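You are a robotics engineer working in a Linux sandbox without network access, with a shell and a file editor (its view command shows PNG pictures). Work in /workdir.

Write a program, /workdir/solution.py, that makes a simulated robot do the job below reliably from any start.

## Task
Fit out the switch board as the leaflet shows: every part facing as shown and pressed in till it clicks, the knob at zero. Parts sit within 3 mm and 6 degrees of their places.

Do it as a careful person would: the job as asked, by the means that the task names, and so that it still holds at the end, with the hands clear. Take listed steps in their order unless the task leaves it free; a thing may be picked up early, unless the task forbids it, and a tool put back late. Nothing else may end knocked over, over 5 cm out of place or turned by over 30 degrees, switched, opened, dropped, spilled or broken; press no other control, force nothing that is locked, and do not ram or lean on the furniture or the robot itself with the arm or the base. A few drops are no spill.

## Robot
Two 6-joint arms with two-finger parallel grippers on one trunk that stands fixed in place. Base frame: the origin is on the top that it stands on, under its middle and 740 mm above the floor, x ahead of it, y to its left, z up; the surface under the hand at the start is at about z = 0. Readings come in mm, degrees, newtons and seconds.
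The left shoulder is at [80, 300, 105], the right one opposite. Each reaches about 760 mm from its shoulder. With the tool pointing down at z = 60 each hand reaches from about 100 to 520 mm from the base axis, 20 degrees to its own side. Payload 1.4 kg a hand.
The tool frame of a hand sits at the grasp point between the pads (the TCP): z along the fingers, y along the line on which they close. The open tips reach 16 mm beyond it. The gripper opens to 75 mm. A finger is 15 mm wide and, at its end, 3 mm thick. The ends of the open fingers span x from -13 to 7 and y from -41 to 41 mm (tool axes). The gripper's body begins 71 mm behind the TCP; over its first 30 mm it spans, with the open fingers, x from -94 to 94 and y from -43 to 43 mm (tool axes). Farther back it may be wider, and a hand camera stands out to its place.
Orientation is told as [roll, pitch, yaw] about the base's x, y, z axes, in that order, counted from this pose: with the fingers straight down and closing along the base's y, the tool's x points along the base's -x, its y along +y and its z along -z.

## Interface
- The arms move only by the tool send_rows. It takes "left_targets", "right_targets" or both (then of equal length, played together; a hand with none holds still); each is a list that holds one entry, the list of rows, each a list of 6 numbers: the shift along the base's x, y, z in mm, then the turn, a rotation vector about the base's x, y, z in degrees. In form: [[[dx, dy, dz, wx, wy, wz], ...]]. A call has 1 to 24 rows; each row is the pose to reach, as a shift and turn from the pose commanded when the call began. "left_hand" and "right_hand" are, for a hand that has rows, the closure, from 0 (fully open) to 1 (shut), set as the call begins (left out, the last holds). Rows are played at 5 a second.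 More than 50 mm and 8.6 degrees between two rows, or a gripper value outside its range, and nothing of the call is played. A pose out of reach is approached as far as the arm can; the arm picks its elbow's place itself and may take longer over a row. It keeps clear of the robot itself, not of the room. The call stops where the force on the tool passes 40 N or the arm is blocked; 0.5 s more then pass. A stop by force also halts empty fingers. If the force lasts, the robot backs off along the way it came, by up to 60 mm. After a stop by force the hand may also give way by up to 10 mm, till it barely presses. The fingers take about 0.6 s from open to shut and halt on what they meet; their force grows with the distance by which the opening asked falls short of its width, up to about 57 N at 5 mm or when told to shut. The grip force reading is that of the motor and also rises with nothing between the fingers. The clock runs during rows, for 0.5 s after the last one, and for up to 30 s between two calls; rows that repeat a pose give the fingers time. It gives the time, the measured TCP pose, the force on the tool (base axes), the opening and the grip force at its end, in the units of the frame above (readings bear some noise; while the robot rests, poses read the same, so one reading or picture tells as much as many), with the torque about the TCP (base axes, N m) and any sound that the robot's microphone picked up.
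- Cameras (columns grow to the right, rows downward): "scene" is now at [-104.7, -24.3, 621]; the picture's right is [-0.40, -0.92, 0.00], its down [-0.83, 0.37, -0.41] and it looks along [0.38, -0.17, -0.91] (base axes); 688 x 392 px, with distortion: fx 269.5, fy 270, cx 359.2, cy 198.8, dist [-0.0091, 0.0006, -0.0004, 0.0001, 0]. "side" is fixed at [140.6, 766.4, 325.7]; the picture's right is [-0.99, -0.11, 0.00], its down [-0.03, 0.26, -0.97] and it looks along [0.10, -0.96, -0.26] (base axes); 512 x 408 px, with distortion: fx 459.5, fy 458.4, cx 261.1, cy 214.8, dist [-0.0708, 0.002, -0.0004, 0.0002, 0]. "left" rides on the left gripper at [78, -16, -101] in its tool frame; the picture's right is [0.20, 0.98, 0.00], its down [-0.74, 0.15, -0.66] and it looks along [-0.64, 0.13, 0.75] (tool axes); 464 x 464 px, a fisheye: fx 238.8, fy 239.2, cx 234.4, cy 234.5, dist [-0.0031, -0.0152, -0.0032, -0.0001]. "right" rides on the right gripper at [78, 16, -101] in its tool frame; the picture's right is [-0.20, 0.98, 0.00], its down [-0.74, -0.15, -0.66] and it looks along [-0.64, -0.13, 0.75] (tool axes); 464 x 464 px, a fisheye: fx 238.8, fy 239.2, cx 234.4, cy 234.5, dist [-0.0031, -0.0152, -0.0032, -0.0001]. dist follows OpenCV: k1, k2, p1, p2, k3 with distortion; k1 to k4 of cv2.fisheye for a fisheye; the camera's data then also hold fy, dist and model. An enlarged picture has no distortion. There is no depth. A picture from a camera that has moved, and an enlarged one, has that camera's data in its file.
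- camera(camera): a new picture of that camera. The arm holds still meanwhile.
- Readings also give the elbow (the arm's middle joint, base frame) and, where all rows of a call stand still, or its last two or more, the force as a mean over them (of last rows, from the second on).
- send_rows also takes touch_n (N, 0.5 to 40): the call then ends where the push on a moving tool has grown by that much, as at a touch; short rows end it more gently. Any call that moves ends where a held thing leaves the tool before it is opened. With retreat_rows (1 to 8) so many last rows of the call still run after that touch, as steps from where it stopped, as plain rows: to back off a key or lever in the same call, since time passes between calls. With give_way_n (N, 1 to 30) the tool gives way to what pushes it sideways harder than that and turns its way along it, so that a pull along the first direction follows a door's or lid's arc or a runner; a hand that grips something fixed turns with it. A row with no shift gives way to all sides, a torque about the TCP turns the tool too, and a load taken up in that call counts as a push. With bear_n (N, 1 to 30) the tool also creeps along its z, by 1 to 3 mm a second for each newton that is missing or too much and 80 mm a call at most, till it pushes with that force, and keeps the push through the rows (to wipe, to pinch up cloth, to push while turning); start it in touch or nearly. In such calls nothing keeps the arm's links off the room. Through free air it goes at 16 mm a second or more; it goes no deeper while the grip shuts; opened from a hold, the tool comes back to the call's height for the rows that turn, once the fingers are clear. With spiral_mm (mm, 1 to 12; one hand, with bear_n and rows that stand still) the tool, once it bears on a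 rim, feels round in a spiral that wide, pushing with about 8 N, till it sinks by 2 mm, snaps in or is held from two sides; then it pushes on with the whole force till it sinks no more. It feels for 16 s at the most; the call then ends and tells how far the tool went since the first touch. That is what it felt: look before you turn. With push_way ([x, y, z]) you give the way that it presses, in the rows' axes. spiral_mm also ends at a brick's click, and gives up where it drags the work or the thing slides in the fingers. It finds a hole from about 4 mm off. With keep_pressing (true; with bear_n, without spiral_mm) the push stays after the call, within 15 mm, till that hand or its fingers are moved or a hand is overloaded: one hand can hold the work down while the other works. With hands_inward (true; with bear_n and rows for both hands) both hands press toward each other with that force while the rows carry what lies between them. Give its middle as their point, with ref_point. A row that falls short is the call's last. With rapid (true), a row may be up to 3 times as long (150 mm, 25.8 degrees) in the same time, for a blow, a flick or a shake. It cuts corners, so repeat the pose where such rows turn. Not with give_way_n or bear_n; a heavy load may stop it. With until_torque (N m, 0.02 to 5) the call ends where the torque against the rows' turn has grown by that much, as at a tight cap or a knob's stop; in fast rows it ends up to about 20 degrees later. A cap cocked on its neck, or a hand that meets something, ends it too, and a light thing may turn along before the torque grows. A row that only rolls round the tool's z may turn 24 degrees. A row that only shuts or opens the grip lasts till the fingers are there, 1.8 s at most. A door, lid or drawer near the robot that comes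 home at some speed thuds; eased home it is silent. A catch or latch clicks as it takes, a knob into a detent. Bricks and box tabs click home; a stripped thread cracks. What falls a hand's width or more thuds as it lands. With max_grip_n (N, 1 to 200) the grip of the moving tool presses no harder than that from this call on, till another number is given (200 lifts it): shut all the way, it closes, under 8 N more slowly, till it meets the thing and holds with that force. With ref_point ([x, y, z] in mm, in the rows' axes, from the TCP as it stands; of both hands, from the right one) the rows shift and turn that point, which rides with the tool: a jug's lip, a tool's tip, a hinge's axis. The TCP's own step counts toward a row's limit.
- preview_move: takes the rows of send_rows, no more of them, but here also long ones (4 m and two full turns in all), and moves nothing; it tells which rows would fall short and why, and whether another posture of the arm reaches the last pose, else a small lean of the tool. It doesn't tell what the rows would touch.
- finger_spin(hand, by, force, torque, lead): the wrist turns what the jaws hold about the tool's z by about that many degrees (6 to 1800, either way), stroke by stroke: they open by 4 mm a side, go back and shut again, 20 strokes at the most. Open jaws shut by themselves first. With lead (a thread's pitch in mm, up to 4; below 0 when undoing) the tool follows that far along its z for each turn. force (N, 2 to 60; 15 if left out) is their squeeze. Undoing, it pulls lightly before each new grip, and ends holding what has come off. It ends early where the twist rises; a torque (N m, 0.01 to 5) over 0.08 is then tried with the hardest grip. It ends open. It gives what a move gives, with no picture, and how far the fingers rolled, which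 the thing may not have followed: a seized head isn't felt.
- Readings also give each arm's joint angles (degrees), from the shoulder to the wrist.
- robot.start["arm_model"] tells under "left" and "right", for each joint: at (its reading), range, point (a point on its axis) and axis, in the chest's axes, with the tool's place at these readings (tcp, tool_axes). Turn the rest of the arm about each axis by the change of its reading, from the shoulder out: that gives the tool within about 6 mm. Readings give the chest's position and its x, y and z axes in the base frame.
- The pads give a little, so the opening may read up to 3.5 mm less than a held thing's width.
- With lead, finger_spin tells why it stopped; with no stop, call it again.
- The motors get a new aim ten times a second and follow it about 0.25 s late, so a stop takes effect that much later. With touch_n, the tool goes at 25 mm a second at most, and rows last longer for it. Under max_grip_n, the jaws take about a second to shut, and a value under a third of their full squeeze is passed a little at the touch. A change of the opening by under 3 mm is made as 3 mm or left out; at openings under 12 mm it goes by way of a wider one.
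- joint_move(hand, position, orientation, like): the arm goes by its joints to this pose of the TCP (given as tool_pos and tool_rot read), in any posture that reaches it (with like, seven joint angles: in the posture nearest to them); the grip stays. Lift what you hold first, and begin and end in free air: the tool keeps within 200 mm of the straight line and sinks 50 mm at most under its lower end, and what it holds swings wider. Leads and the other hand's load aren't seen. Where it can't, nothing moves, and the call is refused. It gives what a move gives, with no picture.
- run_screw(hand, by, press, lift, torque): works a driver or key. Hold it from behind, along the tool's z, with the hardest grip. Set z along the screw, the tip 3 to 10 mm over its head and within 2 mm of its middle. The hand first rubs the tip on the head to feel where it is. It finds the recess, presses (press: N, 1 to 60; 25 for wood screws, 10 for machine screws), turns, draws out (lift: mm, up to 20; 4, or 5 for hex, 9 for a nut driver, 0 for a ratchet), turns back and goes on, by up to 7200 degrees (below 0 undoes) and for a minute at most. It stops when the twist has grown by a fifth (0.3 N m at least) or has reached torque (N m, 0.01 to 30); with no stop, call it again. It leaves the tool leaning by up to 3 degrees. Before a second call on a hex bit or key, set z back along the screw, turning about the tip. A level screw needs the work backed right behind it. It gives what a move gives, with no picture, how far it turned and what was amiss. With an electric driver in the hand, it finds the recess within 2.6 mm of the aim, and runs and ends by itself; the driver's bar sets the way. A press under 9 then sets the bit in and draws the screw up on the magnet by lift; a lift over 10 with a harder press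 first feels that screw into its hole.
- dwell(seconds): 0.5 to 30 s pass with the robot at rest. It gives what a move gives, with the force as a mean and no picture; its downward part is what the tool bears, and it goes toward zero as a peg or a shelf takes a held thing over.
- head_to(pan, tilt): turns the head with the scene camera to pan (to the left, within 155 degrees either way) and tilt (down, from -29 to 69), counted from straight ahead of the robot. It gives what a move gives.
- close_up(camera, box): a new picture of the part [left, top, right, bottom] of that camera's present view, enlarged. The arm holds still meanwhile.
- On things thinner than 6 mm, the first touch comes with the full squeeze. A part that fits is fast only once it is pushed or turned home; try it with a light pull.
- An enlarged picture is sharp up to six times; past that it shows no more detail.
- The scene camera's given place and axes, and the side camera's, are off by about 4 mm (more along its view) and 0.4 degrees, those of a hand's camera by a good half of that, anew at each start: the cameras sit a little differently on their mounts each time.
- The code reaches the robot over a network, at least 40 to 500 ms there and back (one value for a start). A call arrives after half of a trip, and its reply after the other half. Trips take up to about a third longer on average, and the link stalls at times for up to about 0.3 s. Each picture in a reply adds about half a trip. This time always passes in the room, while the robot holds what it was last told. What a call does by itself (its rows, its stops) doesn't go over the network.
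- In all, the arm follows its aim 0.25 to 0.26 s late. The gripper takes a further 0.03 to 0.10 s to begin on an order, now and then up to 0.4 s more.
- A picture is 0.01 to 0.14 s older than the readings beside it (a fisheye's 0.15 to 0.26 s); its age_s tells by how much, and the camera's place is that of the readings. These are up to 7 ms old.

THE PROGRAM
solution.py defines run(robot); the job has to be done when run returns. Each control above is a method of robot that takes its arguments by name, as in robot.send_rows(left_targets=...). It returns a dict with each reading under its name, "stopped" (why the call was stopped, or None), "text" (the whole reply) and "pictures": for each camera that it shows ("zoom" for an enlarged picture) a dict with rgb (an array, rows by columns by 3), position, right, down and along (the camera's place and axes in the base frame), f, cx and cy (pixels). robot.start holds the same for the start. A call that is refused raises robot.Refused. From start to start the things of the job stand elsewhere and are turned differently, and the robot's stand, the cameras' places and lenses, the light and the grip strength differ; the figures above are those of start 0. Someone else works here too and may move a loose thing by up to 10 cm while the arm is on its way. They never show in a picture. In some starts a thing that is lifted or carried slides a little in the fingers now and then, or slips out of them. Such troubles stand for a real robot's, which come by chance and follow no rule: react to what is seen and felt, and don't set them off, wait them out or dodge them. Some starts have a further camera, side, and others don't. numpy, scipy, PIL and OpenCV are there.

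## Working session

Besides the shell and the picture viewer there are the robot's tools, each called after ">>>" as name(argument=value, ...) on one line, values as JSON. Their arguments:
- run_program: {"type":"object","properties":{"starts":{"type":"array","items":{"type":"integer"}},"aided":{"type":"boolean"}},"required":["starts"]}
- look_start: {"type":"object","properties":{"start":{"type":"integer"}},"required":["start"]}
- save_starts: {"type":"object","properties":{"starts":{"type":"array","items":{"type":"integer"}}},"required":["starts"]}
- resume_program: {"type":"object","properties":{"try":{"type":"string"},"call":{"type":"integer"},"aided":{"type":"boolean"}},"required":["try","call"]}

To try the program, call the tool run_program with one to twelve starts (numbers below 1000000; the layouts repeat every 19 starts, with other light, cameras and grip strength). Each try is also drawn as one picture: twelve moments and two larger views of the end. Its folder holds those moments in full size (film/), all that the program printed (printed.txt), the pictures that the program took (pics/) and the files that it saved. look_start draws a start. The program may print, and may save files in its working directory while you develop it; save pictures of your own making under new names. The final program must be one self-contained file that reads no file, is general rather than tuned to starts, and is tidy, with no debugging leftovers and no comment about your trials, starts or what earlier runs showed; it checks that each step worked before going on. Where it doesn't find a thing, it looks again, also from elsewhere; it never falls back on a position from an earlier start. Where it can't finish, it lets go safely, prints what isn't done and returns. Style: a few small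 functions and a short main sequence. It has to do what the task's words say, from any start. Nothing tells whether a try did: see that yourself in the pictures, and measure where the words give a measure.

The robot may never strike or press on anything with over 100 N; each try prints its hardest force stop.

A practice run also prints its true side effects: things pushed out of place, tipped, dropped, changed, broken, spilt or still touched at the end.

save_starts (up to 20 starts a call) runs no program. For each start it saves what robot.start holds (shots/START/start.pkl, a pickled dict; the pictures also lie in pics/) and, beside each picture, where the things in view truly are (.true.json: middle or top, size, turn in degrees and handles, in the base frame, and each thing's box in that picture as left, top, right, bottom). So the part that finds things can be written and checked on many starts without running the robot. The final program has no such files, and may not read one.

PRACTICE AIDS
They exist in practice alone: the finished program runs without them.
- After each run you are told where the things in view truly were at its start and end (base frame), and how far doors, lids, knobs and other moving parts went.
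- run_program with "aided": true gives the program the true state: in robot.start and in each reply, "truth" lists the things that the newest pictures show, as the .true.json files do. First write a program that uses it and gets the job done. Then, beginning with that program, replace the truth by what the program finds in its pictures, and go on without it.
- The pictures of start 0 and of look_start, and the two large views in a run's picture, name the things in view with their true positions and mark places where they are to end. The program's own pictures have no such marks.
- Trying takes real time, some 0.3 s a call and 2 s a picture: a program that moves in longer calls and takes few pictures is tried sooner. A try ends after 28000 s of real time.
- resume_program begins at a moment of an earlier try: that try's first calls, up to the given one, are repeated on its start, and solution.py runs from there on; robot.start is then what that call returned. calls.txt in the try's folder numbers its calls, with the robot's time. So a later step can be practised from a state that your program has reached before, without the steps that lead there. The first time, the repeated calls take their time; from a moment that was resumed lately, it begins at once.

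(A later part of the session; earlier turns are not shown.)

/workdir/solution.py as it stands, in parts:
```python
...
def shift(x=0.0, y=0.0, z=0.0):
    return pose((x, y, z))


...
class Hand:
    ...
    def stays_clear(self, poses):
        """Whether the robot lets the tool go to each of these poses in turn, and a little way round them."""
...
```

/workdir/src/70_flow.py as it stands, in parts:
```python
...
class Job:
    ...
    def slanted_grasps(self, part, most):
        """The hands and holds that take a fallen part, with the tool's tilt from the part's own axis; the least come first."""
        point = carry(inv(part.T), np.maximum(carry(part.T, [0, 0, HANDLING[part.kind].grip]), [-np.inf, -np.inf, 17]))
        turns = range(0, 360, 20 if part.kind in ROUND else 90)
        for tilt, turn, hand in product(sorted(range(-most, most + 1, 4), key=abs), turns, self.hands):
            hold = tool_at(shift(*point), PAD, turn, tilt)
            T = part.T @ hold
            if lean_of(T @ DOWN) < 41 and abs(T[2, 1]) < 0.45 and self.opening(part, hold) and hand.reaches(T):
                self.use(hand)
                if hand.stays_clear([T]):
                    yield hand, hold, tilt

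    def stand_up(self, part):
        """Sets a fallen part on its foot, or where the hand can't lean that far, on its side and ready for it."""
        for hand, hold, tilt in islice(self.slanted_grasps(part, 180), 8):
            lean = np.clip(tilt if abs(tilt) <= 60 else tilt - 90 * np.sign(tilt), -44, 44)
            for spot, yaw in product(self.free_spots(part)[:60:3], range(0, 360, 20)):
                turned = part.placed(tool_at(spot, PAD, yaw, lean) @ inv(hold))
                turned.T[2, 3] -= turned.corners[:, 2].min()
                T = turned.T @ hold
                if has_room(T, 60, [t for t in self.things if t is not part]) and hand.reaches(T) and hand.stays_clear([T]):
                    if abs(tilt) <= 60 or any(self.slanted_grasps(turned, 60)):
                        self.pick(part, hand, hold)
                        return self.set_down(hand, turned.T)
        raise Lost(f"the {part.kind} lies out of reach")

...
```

```bash
cd /workdir && cat src/50_hand.py src/35_find.py
```

```text
# ---------------------------------------------------------------- hands

CRUISE = 108.0
STIFFNESS = np.radians([85, 85, 85, 5.7, 5.7, 5.7]) * 1000


def slack(mm, degrees):
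    return np.array([mm] * 3 + [degrees] * 3, float)


def at_height(T, z):
    return shift(z=z - T[2, 3]) @ T


class Mishap(Exception):
    """A step that didn't work."""


class Lost(Mishap):
    """A thing isn't where it was last seen."""


class Hand:
    """An arm with its gripper and camera. Poses are true ones; sightings tell how the readings differ from them.

    A joint trails its aim by bias + drag when it moves up and by bias - drag when it moves down."""

    def __init__(self, robot, side):
        self.robot, self.side = robot, side
        self.chain = Chain(robot.start["arm_model"][side], robot.start["chest position"])
        self.bias, self.drag = np.array([0, -0.3, 0.23, -0.2, -0.12, 0.1]), np.array([0.43, 1.3, 1.05, 0.95, 1.0, 0.9])
        self.reading, self.sightings, self.weights, self.travelled = read_pose(robot.start, side), [], [], 0.0
        self.held, self.grip, self.grasped, self.clicks, self.parked = None, None, 0.0, 0, False
        self.note(robot.start)
        self.aim = self.q
        self.lens = View(robot.start["pictures"][side])
        self.lens.T = nominal = inv(self.reading) @ self.lens.T
        fingers = self.parts()[:2]
        locate_camera(self.lens, fingers, fingers, slack(2, 0.2))
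        fit(self.lens, slack(2, 0.2), {t: FIXED for t in fingers}, anchors={self.lens: nominal})

    def parts(self):
        return [Thing("finger", shift(y=self.width / 2)), Thing("thumb", shift(y=-self.width / 2)), Thing("palm", np.eye(4))]

    def note(self, reply):
        was, self.reading = self.reading, read_pose(reply, self.side)
        self.travelled += norm(step_to(was, self.reading) * LEVER)
        self.q = self.chain.inverse(self.reading, np.array(reply[self.side + "_joint angles"])[JOINTS], 0)[0]
        self.width, self.force = reply[self.side + "_width"], np.array(reply[self.side + "_wrist_force"])
        self.clicks += any(word in reply.get("text", "") for word in ("snap", "click"))

    def _traits(self, reading):
        q = self.chain.inverse(reading, self.q)[0]
        return q, self.chain.forward(q, True)[1], self.travelled

    @staticmethod
    def _covariance(a, b):
        near = np.exp(-0.5 * np.sum(((a[0] - b[0]) / [50, 35, 35, 35, 40, 90]) ** 2))
        recent = np.exp(-abs(a[2] - b[2]) / 150 - 0.5 * np.sum(((a[0] - b[0]) / 25) ** 2))
        return a[1] @ b[1].T + np.diag(slack(16, 1) * (1 + 0.5 * near + 0.08 * recent))

    def sighted(self, T):
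        """Notes the present true pose. Of past sightings the latest are kept, and one for each posture."""
        here = self._traits(self.reading)
        older = [s for s in self.sightings[:-4] if all(np.abs(s[0][0] - later[0][0]).max() > 6 for later in self.sightings[-4:])]
        past = self.sightings = older[-30:] + self.sightings[-4:] + [(here, step_to(self.reading, T))]
        K = np.block([[self._covariance(a, b) for b, _ in past] for a, _ in past])
        noise = np.diag(np.tile(slack(0.02, 0.002), len(past)))
        self.weights = np.linalg.solve(K + noise, np.concatenate([e for _, e in past])).reshape(-1, 6)

    def error(self, reading):
        """The step from a read pose to the true one, by a Gaussian process over the sightings."""
        here = self._traits(reading)
        return sum((self._covariance(here, b) @ w for (b, _), w in zip(self.sightings, self.weights)), np.zeros(6))

    @property
    def T(self):
        return moved(self.reading, self.error(self.reading))

    def as_read(self, T):
        """What the readings will say when the tool is at a pose."""
        reading = T
        for _ in range(3):
            reading = moved(reading, step_to(moved(reading, self.error(reading)), T))
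        return reading

    def send(self, aims, width=None, **options):
        """Plays joint aims; False if the robot stopped short."""
        rows, last, self.parked = [], self.aim, False
        for aim in np.clip(aims, self.chain.range[:, 0] + 1, self.chain.range[:, 1] - 1):
            n = parts_of(step_to(self.chain.forward(last), self.chain.forward(aim)), 44, 7.5)
            rows += [last + (aim - last) * (i + 1) / n for i in range(n)]
            last = aim
        if width is not None:
            options[self.side + "_hand"] = float(np.clip(1 - width / 75, 0, 1))
        for i in range(0, len(rows), 24):
            origin = self.chain.forward(self.aim)
            options[self.side + "_targets"] = [[step_to(origin, self.chain.forward(q)).round(3).tolist() for q in rows[i:i + 24]]]
            reply = self.robot.send_rows(**options)
            self.note(reply)
            self.aim = rows[i:i + 24][-1]
            short = reply["stopped"] or "out of reach" in reply["text"]
            if short or "bear_n" in options:
                self.relax()
            if self.held and self.width < self.grasped - 5:
                self.held.T, lost, self.held = self.T @ self.grip, self.held, None
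                raise Lost(f"the {lost.kind} slipped out of the fingers")
            if short:
                return False
        return True

    def relax(self):
        """Sets the robot's aim to where the arm is, which ends any push and makes the aim known again."""
        self.aim = self.q
        roll, pitch, yaw = Rotation.from_matrix((self.reading @ DOWN)[:3, :3]).as_euler("xyz", degrees=True)
        with suppress(self.robot.Refused):
            self.note(self.robot.joint_move(hand=self.side, position=self.reading[:3, 3].tolist(), orientation=[roll, pitch, yaw],
                                            like=np.insert(self.q, 2, 0).tolist()))

    def follow(self, joints, width=None):
        """Leads the joints through these angles, aiming past each by what its friction holds back."""
        joints = np.array([self.q, *joints])
        way = np.sign(np.gradient(joints, axis=0)) * (np.ptp(joints, axis=0) > 0.2)
        aims = joints + self.bias + way * self.drag
        if not self.send([*aims, aims[-1]], width):
            raise Mishap(f"the {self.side} arm was stopped on its way")

    def move(self, *targets, pace=40.0, width=None):
        """Moves the tool along straight lines, pace mm at a time."""
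        joints, start = [self.q], self.reading
        for target in map(self.as_read, targets):
            step = step_to(start, target)
            n = parts_of(step, pace, 7)
            for i in range(n):
                joints.append(self.chain.inverse(moved(start, step * (i + 1) / n), joints[-1])[0])
            start = target
        self.follow(joints[1:], width)

    def rise(self):
        if self.T[2, 3] < CRUISE - 8:
            self.move(at_height(self.T, CRUISE), pace=15)

    def travel(self, T, width=None):
        """Goes up, and then by the joints to above a pose."""
        self.rise()
        if self.T[2, 3] < CRUISE - 25:
            raise Mishap(f"the {self.side} hand doesn't come up")
        start, end = self.q, self.chain.inverse(self.as_read(at_height(T, max(CRUISE, T[2, 3]))))[0]
        floor = min(self.reading[2, 3], self.chain.forward(end)[2, 3])
        joints = np.linspace(start, end, int(np.abs((end - start) / [6, 6, 6, 8, 8, 9]).max()) + 2)[1:]
        poses = [at_height(U, max(floor, U[2, 3])) for U in map(self.chain.forward, joints)]
        self.follow([self.chain.inverse(U, q)[0] for U, q in zip(poses, joints)], width)

    def park(self):
        if not self.parked:
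            way = 1 if self.side == "left" else -1
            self.travel(pose((210, 490 * way, 170), 20 * way) @ DOWN)
            self.parked = True

    def reaches(self, T, bend=0):
        """Whether the tool gets to a pose and to above it, with room for a run-up and the elbow bent by that much."""
        q, miss = self.chain.inverse(self.as_read(T), margin=6)
        if miss < 0.5:
            q, miss = self.chain.inverse(self.as_read(shift(z=45) @ T), q, margin=5)
        return miss < 0.5 and q[ELBOW] > bend

    def stays_clear(self, poses):
        """Whether the robot lets the tool go to each of these poses in turn, and a little way round them."""
        path, q = [], self.aim
        for T in map(self.as_read, poses):
            was, q = q, self.chain.inverse(at_height(T, CRUISE))[0]
            path += [self.chain.forward(between) for between in np.linspace(was, q, 6)[1:]]
            path += [shift(x, y, 8) @ T for x, y in ((12, 0), (0, 12), (-12, 0), (0, -12))] + [self.chain.forward(q)]
        rows = [step_to(self.chain.forward(self.aim), T).round(2).tolist() for T in path]
        return "would meet" not in self.robot.preview_move(**{self.side + "_targets": [rows]})["text"]

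    def settle(self, T):
        """Comes to a pose with a short run-up of every joint, from above and in the sense in which the tool sinks."""
        q, miss = self.chain.inverse(self.as_read(T), self.q)
        if miss > 6:
            raise Mishap(f"the {self.side} hand doesn't reach that far")
        sinking = np.linalg.solve(self.chain.forward(q, True)[1], [0, 0, -1, 0, 0, 0])
        way = np.r_[1, np.sign(sinking[1:4]), 1, 1]
        aim = q + self.bias + way * self.drag
        run_up = way * (2 * self.drag + np.r_[1, np.clip(np.abs(sinking[1:4]) * 12, 1, 2.5), 1.3, 1.3])
        if not self.send([aim - k * run_up for k in (1, 1, 1, 0.6, 0.4, 0.2, 0, 0)]):
            raise Mishap(f"the {self.side} arm was stopped on its way")
        short = np.clip(q - self.q, -1, 1)
        self.bias, self.drag = self.bias + 0.35 * short, self.drag + 0.15 * way * short

    def push(self, T, point, newtons):
        """Aims so that this point of the tool, stopped at pose T, bears straight down with about that force."""
        q = self.chain.inverse(self.as_read(T), self.q)[0]
        force = np.array([0, 0, -newtons])
        J = self.chain.forward(q, True)[1]
        give = (np.degrees(J[:3].T @ force) + J[3:].T @ np.cross(T[:3, :3] @ point, force)) / STIFFNESS
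        aim = q + self.bias + give + np.clip(give, -self.drag, self.drag)
        return self.send([self.aim + (aim - self.aim) * k for k in (0.25, 0.5, 0.75, 1, 1, 1)])

    def jaws(self, width):
        self.send([self.aim] * 4, width)

    def picture(self, centre=None, half=80):
        """A view through the hand's camera, enlarged about a point of the tool if one is given; posed in the tool's axes."""
        if centre is None:
            view = View(self.robot.camera(camera=self.side)["pictures"][self.side])
        else:
            u, v = self.lens.project(centre)
            view = View(self.robot.close_up(camera=self.side, box=[u - half, v - half, u + half, v + half])["pictures"]["zoom"])
        view.T = self.lens.T
        riders = self.parts() + ([Thing(self.held.kind, self.grip)] if self.held else [])
        view.riders = [Thing(t.kind, inv(view.T) @ t.T) for t in riders]
        return view


# ---------------------------------------------------------------- finding things by their colours

PAINTS = dict(table=(180, 165, 137), blue=(57, 76, 93), white=(232, 235, 235), sky=(181, 210, 230), red=(208, 72, 69),
              orange=(190, 98, 80), pink=(190, 122, 118), yellow=(216, 197, 91), green=(58, 173, 87), purple=(126, 91, 161),
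              black=(56, 58, 61), hole=(90, 90, 88), tan=(197, 175, 121), grey=(150, 154, 160), brass=(170, 125, 55))

# The height of a thing's face above its foot, and the patches of paint on that face, each painted over those before.
FACES = dict(
    box=(38, [("black", oblong(200, 150)), (None, oblong(140, 116)), ("yellow", oblong(56, 8, 0, 66))]),
    board=(46, [("tan", oblong(220, 170)), (None, oblong(140, 116)),
                ("white", oblong(86, 36, -22, 34)), ("red", oblong(16, 36, -11, -34))]),
    tray=(12, [("blue", oblong(246, 256)), (None, oblong(218, 228))]),
    cover=(8, [("tan", oblong(220, 170)), ("blue", oblong(134, 44, 0, 34)), ("blue", oblong(134, 44, 0, -34))]),
    switch=(37.4, [("white", oblong(20, 42)), ("orange", oblong(10, 2, 0, 14.2))]),
    geyser=(37.4, [("red", oblong(20, 42)), ("white", oblong(10, 2, 0, 14.2))]),
    pilot=(35, [("white", oblong(20, 42)), ("green", oblong(12, 22))]),
    fuse=(33, [("yellow", oblong(20, 42)), (None, disc(10))]),
    socket=(33, [("white", oblong(43, 43)), ("hole", disc(5, 0, 11)),
                 ("hole", disc(3.5, -9.5, -11)), ("hole", disc(3.5, 9.5, -11))]),
    regulator=(33, [("sky", oblong(43, 43)), (None, disc(16)), ("pink", oblong(10, 2, -13.8, 19.3))]),
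    lamp=(35, [("purple", oblong(39, 41)), (None, disc(36)), ("white", disc(16))]),
    carrier=(29, [("black", disc(15))]),
    knob=(17, [("black", disc(25)), ("white", oblong(1, 9, 0, 7))]))
# The paints of a part's bodies, for finding it when it has fallen over.
COATS = dict(switch="grey grey white white", geyser="grey grey red red", pilot="grey grey white green", fuse="grey black yellow",
             socket="grey black white", regulator="grey grey sky black", lamp="purple white brass brass brass",
             knob="black black", carrier="black brass", cover="tan tan tan tan tan tan tan")
FEET = dict(box=0, tray=0, cover=24, carrier=6, lamp=6)
FURNISHINGS, IN_HOLDERS = ["box", "tray", "tray"], ("carrier", "lamp")
PERIODS = dict(tray=180, pilot=180, fuse=180, cover=180, lamp=90, carrier=90)
LEVEL, ASKEW = np.array([6, 6, 0.05, 0.02, 0.02, 5]), np.array([6, 6, 4, 8, 8, 8])


def likeness(rgb, paint, tolerance=1.0):
    """How much colours look like a paint, from 0 to 1; shade counts for less than hue."""
    wanted = np.log(np.add(PAINTS[paint], 10))
    off = np.log(rgb + 10) - wanted
    shade = off.mean(-1)
    hue = np.linalg.norm(off - shade[..., None], axis=-1) / (0.08 + 0.2 * norm(wanted - wanted.mean()))
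    return np.exp(-0.5 * (hue ** 2 + (shade / 0.4) ** 2) / tolerance ** 2).astype(np.float32)


def from_above(view, z, pace):
    """The points of the level z that a view shows, and their colours as they would be in a standard light."""
    points = np.stack(np.broadcast_arrays(np.arange(0, 800, pace), np.arange(-750, 750, pace)[:, None], z), -1)
    uv = view.project(points)
    shown = view.holds(uv) & (carry(inv(view.T), points)[..., 2] > 20)
    part = np.ix_(shown.any(1), shown.any(0))
    rgb = view.colours(uv[part]) * shown[part][..., None]
    for tolerance, share in ((2.5, 45), (0.8, 70), (0.7, 70)):
        bare = rgb[::3, ::3][likeness(rgb[::3, ::3], "table", tolerance) > 0.6]
        rgb *= PAINTS["table"] / np.percentile(bare, share, axis=0) if len(bare) else 1
    return points[part], rgb


def masks(patches, T, size, pace):
    """The paint of each patch, with the cells that it covers in a grid when the face lies at pose T."""
    labels = np.zeros(size, np.uint8)
    for k, (_, outline) in enumerate(patches):
        cv2.fillConvexPoly(labels, np.rint(carry(T, stack((outline, 0)))[:, :2] * 16 / pace).astype(np.int32), k + 1, shift=4)
    return [(paint, labels == k + 1) for k, (paint, _) in enumerate(patches) if paint]


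def sightings(view, model, face, count):
    """Things like the model, at its height, that a view shows; each comes with how well its edges and paints agree."""
    (height, patches), foot = FACES[face], model.T[2, 3]
    paint, rim = patches[0]
    radius = np.linalg.norm(rim, axis=1).max()
    pace = max(1.5, radius / 40)
    points, rgb = from_above(view, foot + height, pace)
    maps = {p: likeness(rgb, p, 1.1 if p == paint else 1.6) for p, _ in patches if p}
    halo = [(paint, rim + 6 * pace * unit(rim)), (None, rim + 2 * pace * unit(rim))]
    n, yaws, scores = int(radius / pace) + 7, range(0, PERIODS.get(face, 360), 10 if pace < 2 else 4), []
    for yaw in yaws:
        around, body, *marks = [cv2.filter2D(maps[p], -1, np.float32(cells) / cells.sum(), borderType=cv2.BORDER_CONSTANT)
                                for p, cells in masks(halo + patches, pose((n * pace, n * pace, 0), yaw), (2 * n + 1,) * 2, pace)]
        scores.append((body - around) * (0.1 + np.mean(marks, 0) if marks else 1))
    best, turn = np.max(scores, 0), np.argmax(scores, 0)
    for _ in range(count):
        cell = np.unravel_index(best.argmax(), best.shape)
        if best[cell] < 0.02:
            return
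        best[np.linalg.norm(points - points[cell], axis=-1) < 0.7 * radius] = -1
        for crosswise in (0, 90) if face == "tray" else (0,):
            thing = model.placed(pose((*points[cell][:2], foot), yaws[turn[cell]] + crosswise))
            fit(view, FIXED, {thing: LEVEL}, reaches=(7, 6, 5, 4, 3, 2, 1.5, 1.5))
            painted = [np.percentile(likeness(rgb[cells], p, 1.6), 65) if cells.any() else 0
                       for p, cells in masks(patches, shift(*-points[0, 0]) @ thing.T, rgb.shape[:2], pace)]
            shown = view.holds(view.project(carry(thing.T, thing.shape.rows[:, 0]))).mean()
            yield thing.match * min(painted) * shown ** 2, thing


def along_sight(points, eye, z):
    """Points slid along their lines of sight to a height."""
    return points + (points - eye) * (z - points[..., 2:]) / (points - eye)[..., 2:]


def coats(thing, eye):
    """The patches of paint with which a part covers the table, seen from eye."""
    bodies = [(paint, carry(thing.T, corners)) for paint, (_, corners) in zip(COATS[thing.kind].split(), thing.shape.bodies)]
    return [(paint, cv2.convexHull(np.float32(along_sight(corners, eye, 0)[:, :2]))[:, 0])
            for paint, corners in sorted(bodies, key=lambda body: -norm(body[1].mean(0) - eye))]


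def laid_down(view, kind, middle, others):
    """A part fitted to a view, from a guess at the pose of its middle that is first slid toward the table."""
    part, ray = Thing(kind, middle @ shift(z=-SHAPES[kind].height / 2)), unit(middle[:3, 3] - view.T[:3, 3])
    part.T[:3, 3] += ray * ray[2] * (2 - part.corners[:, 2].min())
    fit(view, FIXED, {part: ASKEW}, others, (8, 7, 6, 5, 4, 3, 2, 1.5))
    return part


def shaken(view, part, others, worth, turn=0):
    """The fit of most worth among a part's pose and many like it, turned in steps about its own axis; lying flat counts."""
    for k, step in enumerate(np.random.default_rng(0).normal(size=(60, 6)) * [2, 2, 0, 12, 12, 12]):
        guess = laid_down(view, part.kind, moved(part.T @ pose((0, 0, part.shape.height / 2), turn * k), step * (k > 3)), others)
        part = max(part, guess, key=lambda t: worth(t) * np.abs(t.T[2, :3]).max())
    return part


def fallen(view, kind, known):
    """Parts of a kind, turned any way, that a view shows beside the known things; each comes with how well it agrees."""
    shape, eye = SHAPES[kind], view.T[:3, 3]
    pace = max(shape.radius, 20) / 20
    points, rgb = from_above(view, 0, pace)
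    bare = ~hidden(points.reshape(-1, 3), eye, known, 2).reshape(rgb.shape[:2])
    ground = np.maximum(likeness(rgb, "table", 1.4), likeness(rgb, "blue", 1.4)) + 0.15
    maps = {p: bare * (1 - ground / (likeness(rgb, p, 1.4) + ground)) for p in COATS[kind].split()}
    painted = np.max(list(maps.values()), 0)
    blobs = cv2.GaussianBlur(painted, (0, 0), 10) - cv2.GaussianBlur(painted, (0, 0), 25)
    for _ in range(2):
        row, column = np.unravel_index(blobs.argmax(), blobs.shape)
        window = np.s_[max(row - 35, 0):row + 35, max(column - 35, 0):column + 35]
        blobs[window], area = -1, (painted[window] - 0.3).clip(0).sum()

        def overlap(part):
            cells = masks(coats(part, eye), shift(*-points[window][0, 0]), blobs[window].shape, pace)
            return sum(maps[p][window][c].sum() for p, c in cells) / (sum(c.sum() for _, c in cells) + 0.5 * area + 1)

        def worth(part):
            return part.match * overlap(part)
        centre = along_sight(points[row, column], eye, 18)
        middles = [pose(centre, *angles) for angles in product(range(0, 360, 12), range(-90, 91, 45), range(0, 360, 45))]
        middles.sort(key=lambda T: -overlap(Thing(kind, T @ shift(z=-shape.height / 2))))
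        part = shaken(view, max((laid_down(view, kind, T, known) for T in middles[:70]), key=worth), known, worth, 90)
        yield worth(part), part


def select(seen, wanted):
    """The best of the sightings that can all be true, as many of each kind as are wanted.

    A tray is nearly square; of its two likely turns, the one nearer to the board's is taken."""
    def clash(a, b):
        if {a.kind, b.kind} == {"tray", "box"}:
            return abs(folded(yaw_of(a.T) - yaw_of(b.T), 180)) > 48
        overlap = any(p.gap(q.T[:3, 3]) < 0.8 * q.shape.half_size.min() for p, q in ((a, b), (b, a)))
        return overlap and (a.kind == "tray") == (b.kind == "tray")
    found = []
    for score, thing, _ in sorted(seen, key=lambda s: (s[1].kind != "box", s[1].kind != "tray", -s[0])):
        upheld = thing.kind not in IN_HOLDERS or tray_under(thing, found)
        if score > (0.3 if thing.kind == "tray" else 0.42) and upheld and not any(clash(thing, other) for other in found):
            found += [thing] * (sum(other.kind == thing.kind for other in found) < wanted.count(thing.kind))
    return found


def tray_under(thing, things):
    return next((t for t in things if t.kind == "tray" and t.gap(thing.T[:3, 3]) == 0), None)


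def upright(thing, things, up, eye):
    """A part's pose on what it stands on; of the turns that look alike, the one nearest to up is taken."""
    tray, yaw, period = tray_under(thing, things), yaw_of(thing.T), PERIODS.get(thing.kind, 360)
    if thing.kind == "carrier":
        yaw = yaw_of(tray.T)
    foot = thing.T[:3, 3]
    if not tray:
        foot = along_sight(foot, eye, 0)
    return pose(foot, up + folded(yaw - up, period))
```

```bash
cd /workdir && cat src/10_geom.py src/20_models.py; cat exp/trace.py | head -80; cat summ.sh
```

```text
"""Fits out a modular switch board with two arms, guided by the head camera and the hand cameras."""
from collections import Counter, namedtuple
from contextlib import suppress
from functools import lru_cache
from itertools import chain, islice, product

import cv2
import numpy as np
from scipy.spatial import ConvexHull
from scipy.spatial.transform import Rotation


# ---------------------------------------------------------------- poses

def pose(xyz=(0, 0, 0), yaw=0.0, pitch=0.0, roll=0.0):
    T = np.eye(4)
    T[:3, :3] = Rotation.from_euler("xyz", [roll, pitch, yaw], degrees=True).as_matrix()
    T[:3, 3] = xyz
    return T


def shift(x=0.0, y=0.0, z=0.0):
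    return pose((x, y, z))


def inv(T):
    return np.linalg.inv(T)


def carry(T, points):
    return np.asarray(points, float) @ T[:3, :3].T + T[:3, 3]


def moved(T, step):
    """T shifted (mm) and turned about its own origin (degrees), both along the outer frame's axes."""
    U = T.copy()
    U[:3, 3] += step[:3]
    U[:3, :3] = Rotation.from_rotvec(step[3:], degrees=True).as_matrix() @ T[:3, :3]
    return U


def step_to(T, U):
    """The step for which moved(T, step) is U."""
    return np.r_[U[:3, 3] - T[:3, 3], Rotation.from_matrix(U[:3, :3] @ T[:3, :3].T).as_rotvec(degrees=True)]


def parts_of(step, mm, degrees):
    """Into how many parts a step is to be cut so that none is longer than this."""
    return int(max(norm(step[:3]) / mm, norm(step[3:]) / degrees)) + 1


def yaw_of(T):
    return np.degrees(np.arctan2(T[1, 0], T[0, 0]))


def folded(angle, period):
    return (angle + period / 2) % period - period / 2


def lean_of(T):
    return np.degrees(np.arccos(np.clip(T[2, 2], -1, 1)))


def unit(v):
    return v / np.maximum(np.linalg.norm(v, axis=-1, keepdims=True), 1e-9)


def norm(v):
    return float(np.linalg.norm(v))


# ---------------------------------------------------------------- shapes
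# A thing's frame: x along the rows, y toward the board's upper edge, z out of its face, origin under its foot.
# A tint is the direction in RGB in which a piece differs from what surrounds it; ANY is any contrast.

LIGHT, DARK, ANY = (0.4, 0.5, 0.77), (-0.58, -0.58, -0.58), (0, 0, 0)
REDDER, YELLOWER, GREENER = (0.85, -0.35, -0.4), (0.65, 0.5, -0.57), (-0.6, -0.3, -0.74)
BLUER, DARK_BLUE = (0.1, 0.5, 0.86), (-0.85, -0.5, 0)


def oblong(w, l, x=0.0, y=0.0):
    return np.array([[-w, -l], [w, -l], [w, l], [-w, l]]) / 2 + [x, y]


def disc(d, x=0.0, y=0.0, n=24):
    a = np.arange(n) * 2 * np.pi / n
    return np.c_[np.cos(a), np.sin(a)] * d / 2 + [x, y]


def stack(*layers):
    """The corners of a convex body, given as (outline, height) layers."""
    return np.vstack([np.c_[outline, np.full(len(outline), z)] for outline, z in layers])


def block(outline, z0, z1, bevel=0.0):
    inner = outline - bevel * (np.sign(outline - outline.mean(0)) if len(outline) == 4 else unit(outline - outline.mean(0)))
    return stack((outline, z0), (outline, z1 - bevel), (inner, z1))


def ball(width, height, n):
    latitudes = np.linspace(-np.pi / 2, np.pi / 2, 2 * n + 1)
    return stack(*[(disc(width * np.cos(a), n=4 * n), height / 2 * np.sin(a)) for a in latitudes])


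def rounded(corners, tool):
    """Corners swept by a disc or a ball."""
    return (corners[:, None] + tool).reshape(-1, corners.shape[1])


class Shape:
    """Convex bodies and flat marks, kept as half spaces that hide things and as rows for points along their edges.

    A row holds the point, the edge's direction, the normals of its two faces, a point inside, and the tint."""

    def __init__(self, spacing=1.5):
        self.spacing, self.rows, self.bodies = spacing, [], []

    def _edge(self, a, b, n1, n2, inside, tint):
        length = norm(b - a)
        n = max(1, int(length / self.spacing))
        if length > 0.7:
            self.rows += [np.r_[a + (b - a) * (i + 0.5) / n, (b - a) / length, n1, n2, inside, tint] for i in range(n)]

    def body(self, corners, tint=None):
        hull = ConvexHull(corners)
        self.bodies.append((np.unique(hull.equations.round(5), axis=0), corners))
        for i, j in ([] if tint is None else np.argwhere(hull.neighbors > np.arange(len(hull.neighbors))[:, None])):
            n1, n2 = hull.equations[i, :3], hull.equations[hull.neighbors[i, j], :3]
            if n1 @ n2 < 0.9999:
                self._edge(*corners[np.delete(hull.simplices[i], j)], n1, n2, corners.mean(0), tint)
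        return self

    def mark(self, outline, z, tint, T=np.eye(4)):
        corners = carry(T, stack((outline, z)))
        for a, b in zip(corners, np.roll(corners, 1, 0)):
            self._edge(a, b, T[:3, 2], -T[:3, 2], corners.mean(0), tint)
        return self

    def done(self):
        """Drops the edges along which two bodies join."""
        rows = np.array(self.rows).reshape(-1, 6, 3)
        for a, b in ((2, 3), (3, 2)):
            for planes, _ in self.bodies:
                probes = rows[:, 0] + 0.3 * rows[:, a] - 0.1 * rows[:, b]
                is_mark = np.sum(rows[:, a] * rows[:, b], 1) < -0.999
                rows = rows[is_mark | np.any(probes @ planes[:, :3].T + planes[:, 3] > 0, 1)]
        self.rows = rows
        return self

    @property
    def height(self):
        return max(corners[:, 2].max() for _, corners in self.bodies)

    @property
    def radius(self):
        return np.linalg.norm(self.rows[:, 0, :2], axis=1).max()

    @property
    def half_size(self):
        return np.abs(self.rows[:, 0, :2]).max(0)

    def joined(self, other, T):
        """This shape with another fixed to it at pose T."""
        both, rows = Shape(), other.rows @ T[:3, :3].T
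        rows[:, [0, 4]] += T[:3, 3]
        rows[:, 5] = other.rows[:, 5]
        both.rows = np.concatenate([self.rows, rows])
        both.bodies = self.bodies + [(planes @ inv(T), carry(T, corners)) for planes, corners in other.bodies]
        return both


PITCH, ROW, BOX_TOP, FACE = 22.5, 34.0, 38.0, 33.0


def box_shape():
    box = Shape(2.5).body(block(oblong(200, 150), 35.1, BOX_TOP), DARK).body(block(oblong(203, 153), 0, 35))
    box.mark(oblong(200, 150), 35.1, DARK).mark(oblong(60.3, 11.5, 0, 65.95), BOX_TOP, YELLOWER)
    for row, columns in ((1, (-2.5, -1.5, -0.5, 0.5, 2)), (-1, (-2.5, -1.5, -0.5, 1, 2.5))):
        for column in columns:
            box.mark(oblong(20.55 + PITCH * (column % 1 == 0), 40.9, column * PITCH, row * ROW), BOX_TOP, ANY)
    return box


def module_shape(tint, wide=False):
    body, plate = (41.8, 44.25) if wide else (19.35, 21.7)
    shape = Shape().body(stack((oblong(body - 3.15, 37), 0), (oblong(body, 40.15), 3.3), (oblong(body, 40.15), 17)), ANY)
    return shape.body(block(oblong(body, 40.15), 17, 24.65), ANY).body(block(oblong(plate, 44.25), 24.65, FACE, 0.05), tint)


def rocker_shape(tint, mark_tint):
    T = pose((0, 0, 36.05), roll=5.6)
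    shape = module_shape(tint).body(carry(T, block(oblong(18.5, 38.55), -5, 0, 0.3)), tint)
    return shape.mark(oblong(12.45, 4.5, 0, 14.3), 0.1, mark_tint, T)


def socket_shape():
    socket = module_shape(LIGHT, wide=True)
    for hole in (disc(8.05, 0, 11), disc(6.25, -9.5, -11), disc(6.25, 9.5, -11)):
        socket.mark(hole, FACE, DARK)
    return socket


def regulator_shape():
    regulator = module_shape(BLUER, wide=True).mark(oblong(12.15, 4.05, -13.75, 19.35), FACE, REDDER)
    return regulator.body(block(disc(7, n=12), FACE, 43, 0.5), DARK)


def cover_shape():
    cover = Shape(2.5).body(block(oblong(220, 21.35), 0, 7.4), ANY)
    for way in (-1, 1):
        for bar in [oblong(220, 27.9, 0, way * 71.25)] + [oblong(41.5, 46.65, way * 89.25, y) for y in (ROW, -ROW)]:
            cover.body(block(bar, 0, 7.4), ANY)
    return cover


def pin(d, length, x=0.0, y=0.0, point=0.05, n=12):
    return stack((disc(d - 2 * point, x, y, n), 0), (disc(d, x, y, n), 0.65), (disc(d, x, y, n), length))


def lamp_shape():
    lamp = Shape().body(rounded(block(oblong(31.85, 33.7), 17.85, 29.25), ball(8.15, 8.15, 3)), ANY)
    lamp.body(ball(32.2, 29.4, 6) + [0, 0, 36.3], LIGHT).mark(disc(31.9, n=32), 33.3, LIGHT)
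    for d, x, y in ((7, 0, 11), (4.65, -9.5, -11), (4.65, 9.5, -11)):
        lamp.body(pin(d, 13.8, x, y), ANY)
    return lamp


def knob_shape():
    knob = Shape().body(block(disc(26.7), 0, 5.6), ANY).body(block(disc(26.85), 5.6, 17, 1.45), ANY)
    return knob.mark(oblong(3.15, 11, 0, 6.75), 17, LIGHT)


def tray_shape():
    """Only a tray's rim is kept, since it hides nothing."""
    tray = Shape(4).body(stack(*[(rounded(oblong(223, 233), disc(d, n=16)), z) for d, z in ((19, 0), (23, 17))]), DARK_BLUE)
    tray.bodies = []
    return tray


def finger_shape(side):
    """One finger in the tool's axes, with its pad at y = 0."""
    sections = [(16, -4, 5.7, 0.3, 2.7), (14.5, -7.7, 5.9, 0.3, 3.3), (-11, -29.4, 5.8, 1, 7.9),
                (-28, -45.5, 6.1, 2.4, 14.6), (-52, -95, 8, 2, 25), (-62, -95, 8, 2, 25)]
    layers = [(np.array([[back, inner], [front, inner], [front, outer], [back, outer]]) * [1, side], z)
              for z, back, front, inner, outer in sections]
    finger = Shape(1.0).body(stack(*layers[:3]), DARK).body(stack(*layers[2:4]), DARK)
    finger.body(stack(*layers[3:5])).body(stack(*layers[4:]))
    finger.rows = [row for row in finger.rows if abs(row[5]) > 0.1 or row[2] > 15]
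    return finger


SHAPES = {kind: shape.done() for kind, shape in dict(
    box=box_shape(), tray=tray_shape(), cover=cover_shape(), socket=socket_shape(), regulator=regulator_shape(),
    switch=rocker_shape(LIGHT, (0, -0.7, -0.7)), geyser=rocker_shape(REDDER, (0, 0.7, 0.7)),
    pilot=module_shape(LIGHT).body(block(oblong(13.45, 23.35), FACE, 36.3, 0.5), GREENER),
    fuse=module_shape(YELLOWER).mark(disc(9.65), FACE, DARK), lamp=lamp_shape(), knob=knob_shape(),
    carrier=Shape().body(block(disc(16.9), 14, 30, 0.9), ANY).body(pin(8, 14, point=0.75, n=16), ANY),
    finger=finger_shape(1), thumb=finger_shape(-1), palm=Shape().body(block(oblong(112, 90, -39), -140, -60)),
    wrist=Shape().body(block(oblong(190, 90), -140, -70))).items()}


class Thing:
    def __init__(self, kind, T, own=None):
        self.kind, self.T, self.own, self.match, self.seen = kind, T, own, 0.0, 0

    def placed(self, T):
        return Thing(self.kind, T, self.own)

    @property
    def shape(self):
        return self.own or SHAPES[self.kind]

    @property
    def corners(self):
        return carry(self.T, np.vstack([corners for _, corners in self.shape.bodies]))

    def gap(self, points):
        """How far the nearest of these points lies outside this thing, seen from above."""
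        return np.linalg.norm(np.maximum(np.abs(carry(inv(self.T), points)[..., :2]) - self.shape.half_size, 0), axis=-1).min()


import pickle
np.set_printoptions(precision=2,suppress=True,linewidth=190)
SHOTS=[]; OWN={}
def _th(things): 
    return [(t.kind,t.T,t.own and OWN.setdefault(id(t.own),(t.own,dict(rows=t.own.rows,bodies=t.own.bodies)))[1]) for t in things]
def _jpg(d):
    return dict(d,rgb=cv2.imencode('.jpg',np.asarray(d['rgb']),[cv2.IMWRITE_JPEG_QUALITY,95,cv2.IMWRITE_JPEG_SAMPLING_FACTOR,cv2.IMWRITE_JPEG_SAMPLING_FACTOR_444])[1])
_look,_examine,_select=look,examine,select
def look(hand,things,*a,**k):
    T0=hand.T; v=_look(hand,things,*a,**k); things=[t for t in things if t is not hand.held]
    print('    #%d look'%len(SHOTS),round(total_match(things),2),step_to(T0,hand.T))
    SHOTS.append(('look',_jpg(v.data),v.T,_th(things),[(t.kind,t.T) for t in v.riders],None)); return v
def examine(hand,things,*a,**k):
    T0,g0=hand.T,hand.grip; v,p=_examine(hand,things,*a,**k); things=[t for t in things if t is not hand.held]
    print('    #%d examine'%len(SHOTS),round(p.match,2),step_to(g0,hand.grip),'cam',step_to(T0,hand.T)[:3],'sq',step_to(squared(p.kind,hand.grip),hand.grip)[[1,3,5]])
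    SHOTS.append(('exam',_jpg(v.data),v.T,_th(things),[(t.kind,t.T) for t in v.riders[:3]],(p.kind,v.T@inv(hand.lens.T)@p.T))); return v,p
def select(seen,wanted):
    f=_select(seen,wanted); len(wanted)>3 and print('  SELECT',' '.join('%s:%.2f'%(t.kind[:3],s) for s,t,_ in seen if t in f),'| missing',list(Counter(wanted)-Counter(t.kind for t in f)),
      '| rest',sorted([(round(float(s),2),t.kind) for s,t,_ in seen if all(norm(t.T[:2,3]-o.T[:2,3])>12 for o in f)])[::-1][:3]); return f
_note=Hand.note
def note(self,r):
    _note(self,r); Hand.t=r.get('t',0)
    for l in r.get('text','').split('\n'):
        if l and not l.startswith(('left_','right_','t:','chest','head pan','left joints','right joints','stops so far')): print('   >>',r['t'],l)
Hand.note=note
def _wrap(cls,name,before=None,after=None):
    f=getattr(cls,name)
    def g(self,*a,**k):
        if before: before(self,*a,**k)
        r=f(self,*a,**k)
        if after: after(self,r,*a,**k)
        return r
    setattr(cls,name,g)
import sys
_wrap(Job,'miss',after=lambda s,r,h,g,t: print('   %s'%sys._getframe(2).f_code.co_name,r,t and (t.kind,round(t.match,2),t.seen)))
_wrap(Job,'fit_part',lambda s,*a: print('PART',*a,'t',Hand.t))
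_wrap(Job,'pick',lambda s,p,h,hold: print('  pick',h.side,round(lean_of(hold@DOWN)),round(yaw_of(hold)),p.T[:3,3],'opening',s.opening(p,hold)))
_wrap(Job,'set_down',lambda s,h,T: print('  relay',T[:2,3]))
_wrap(Job,'press',lambda s,*a: s.clicks or print('  press'))
_wrap(Job,'lies_in',after=lambda s,r,h,p,seat: print('   lies',r,step_to(s.box.T@seat,p.T)))
_wrap(Job,'bear_down',after=lambda s,r,h,T,p: print('   clicks',s.clicks,h.side,round(lean_of(T@DOWN)),h.force))
_wrap(Job,'survey',after=lambda s,r: print('  SURVEY',Hand.t,' '.join('%s(%.0f,%.0f,%.0f;%.0f)'%(t.kind[:3],*t.T[:3,3],yaw_of(t.T)) for t in s.things)))
_wrap(Hand,'push',after=lambda s,r,T,p,n: n and print('   push',n,r,step_to(s.T,T)[:3],s.force))
_wrap(Hand,'jaws',after=lambda s,r,w: w==0 and s.width>1 and print('   width',s.width))
_wrap(Hand,'stays_clear',after=lambda s,r,p: r or print('  NOT CLEAR',s.side))
_wrap(Hand,'relax',lambda s: print('   relax',s.force))
_init=Mishap.__init__
def _mi(self,*a): _init(self,*a); print('MISHAP',Hand.t,*a)
Mishap.__init__=_mi
_run=run
def run(robot):
    try: _run(robot)
    finally:
        pickle.dump(SHOTS,open('shots.pkl','wb')); print('END',Hand.t); print(' '*3300+'.')
#!/bin/bash
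for d in runs/$1_start*; do echo "== ${d#runs/}: $(grep -E 'MISHAP|>>|clicks 0|NOT CLEAR|Not done|All parts|END|Error|relax' $d/printed.txt | grep -v 'heard: snap' | cut -c1-${2:-110} | sed 's/^ *//' | uniq -c | sed 's/^ *//; s/^1 //' | head -${3:-12} | tr '\n' '|')"; done
```

```bash
cd /workdir && python3 - <<'E'
p='src/70_flow.py'
s=open(p).read()
s=s.replace("""                if hand.stays_clear([T]):
                    yield hand, hold, tilt""","""                if hand.stays_clear([shift(z=30) @ T, T]):
                    yield hand, hold, tilt""")
s=s.replace("islice(self.slanted_grasps(part, 180), 8):","islice(self.slanted_grasps(part, 180), self.setbacks // 3, 8):")
open(p,'w').write(s)
E
./build.sh && cp -r src /tmp/src_v9 && tail -15 solution.py && grep -n "print(" solution.py
```

```text
        with suppress(Mishap, self.robot.Refused):
            self.use(None)


def run(robot):
    job = Job(robot)
    for done, step in enumerate(LEAFLET):
        try:
            job.fit_part(*step)
        except Mishap:
            print("Not done:", ", ".join(kind for kind, _, _ in LEAFLET[done:]))
            break
    else:
        print("All parts have clicked home.")
    job.withdraw()
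1385:                print(mishap)
1412:            print("Not done:", ", ".join(kind for kind, _, _ in LEAFLET[done:]))
1415:        print("All parts have clicked home.")
```

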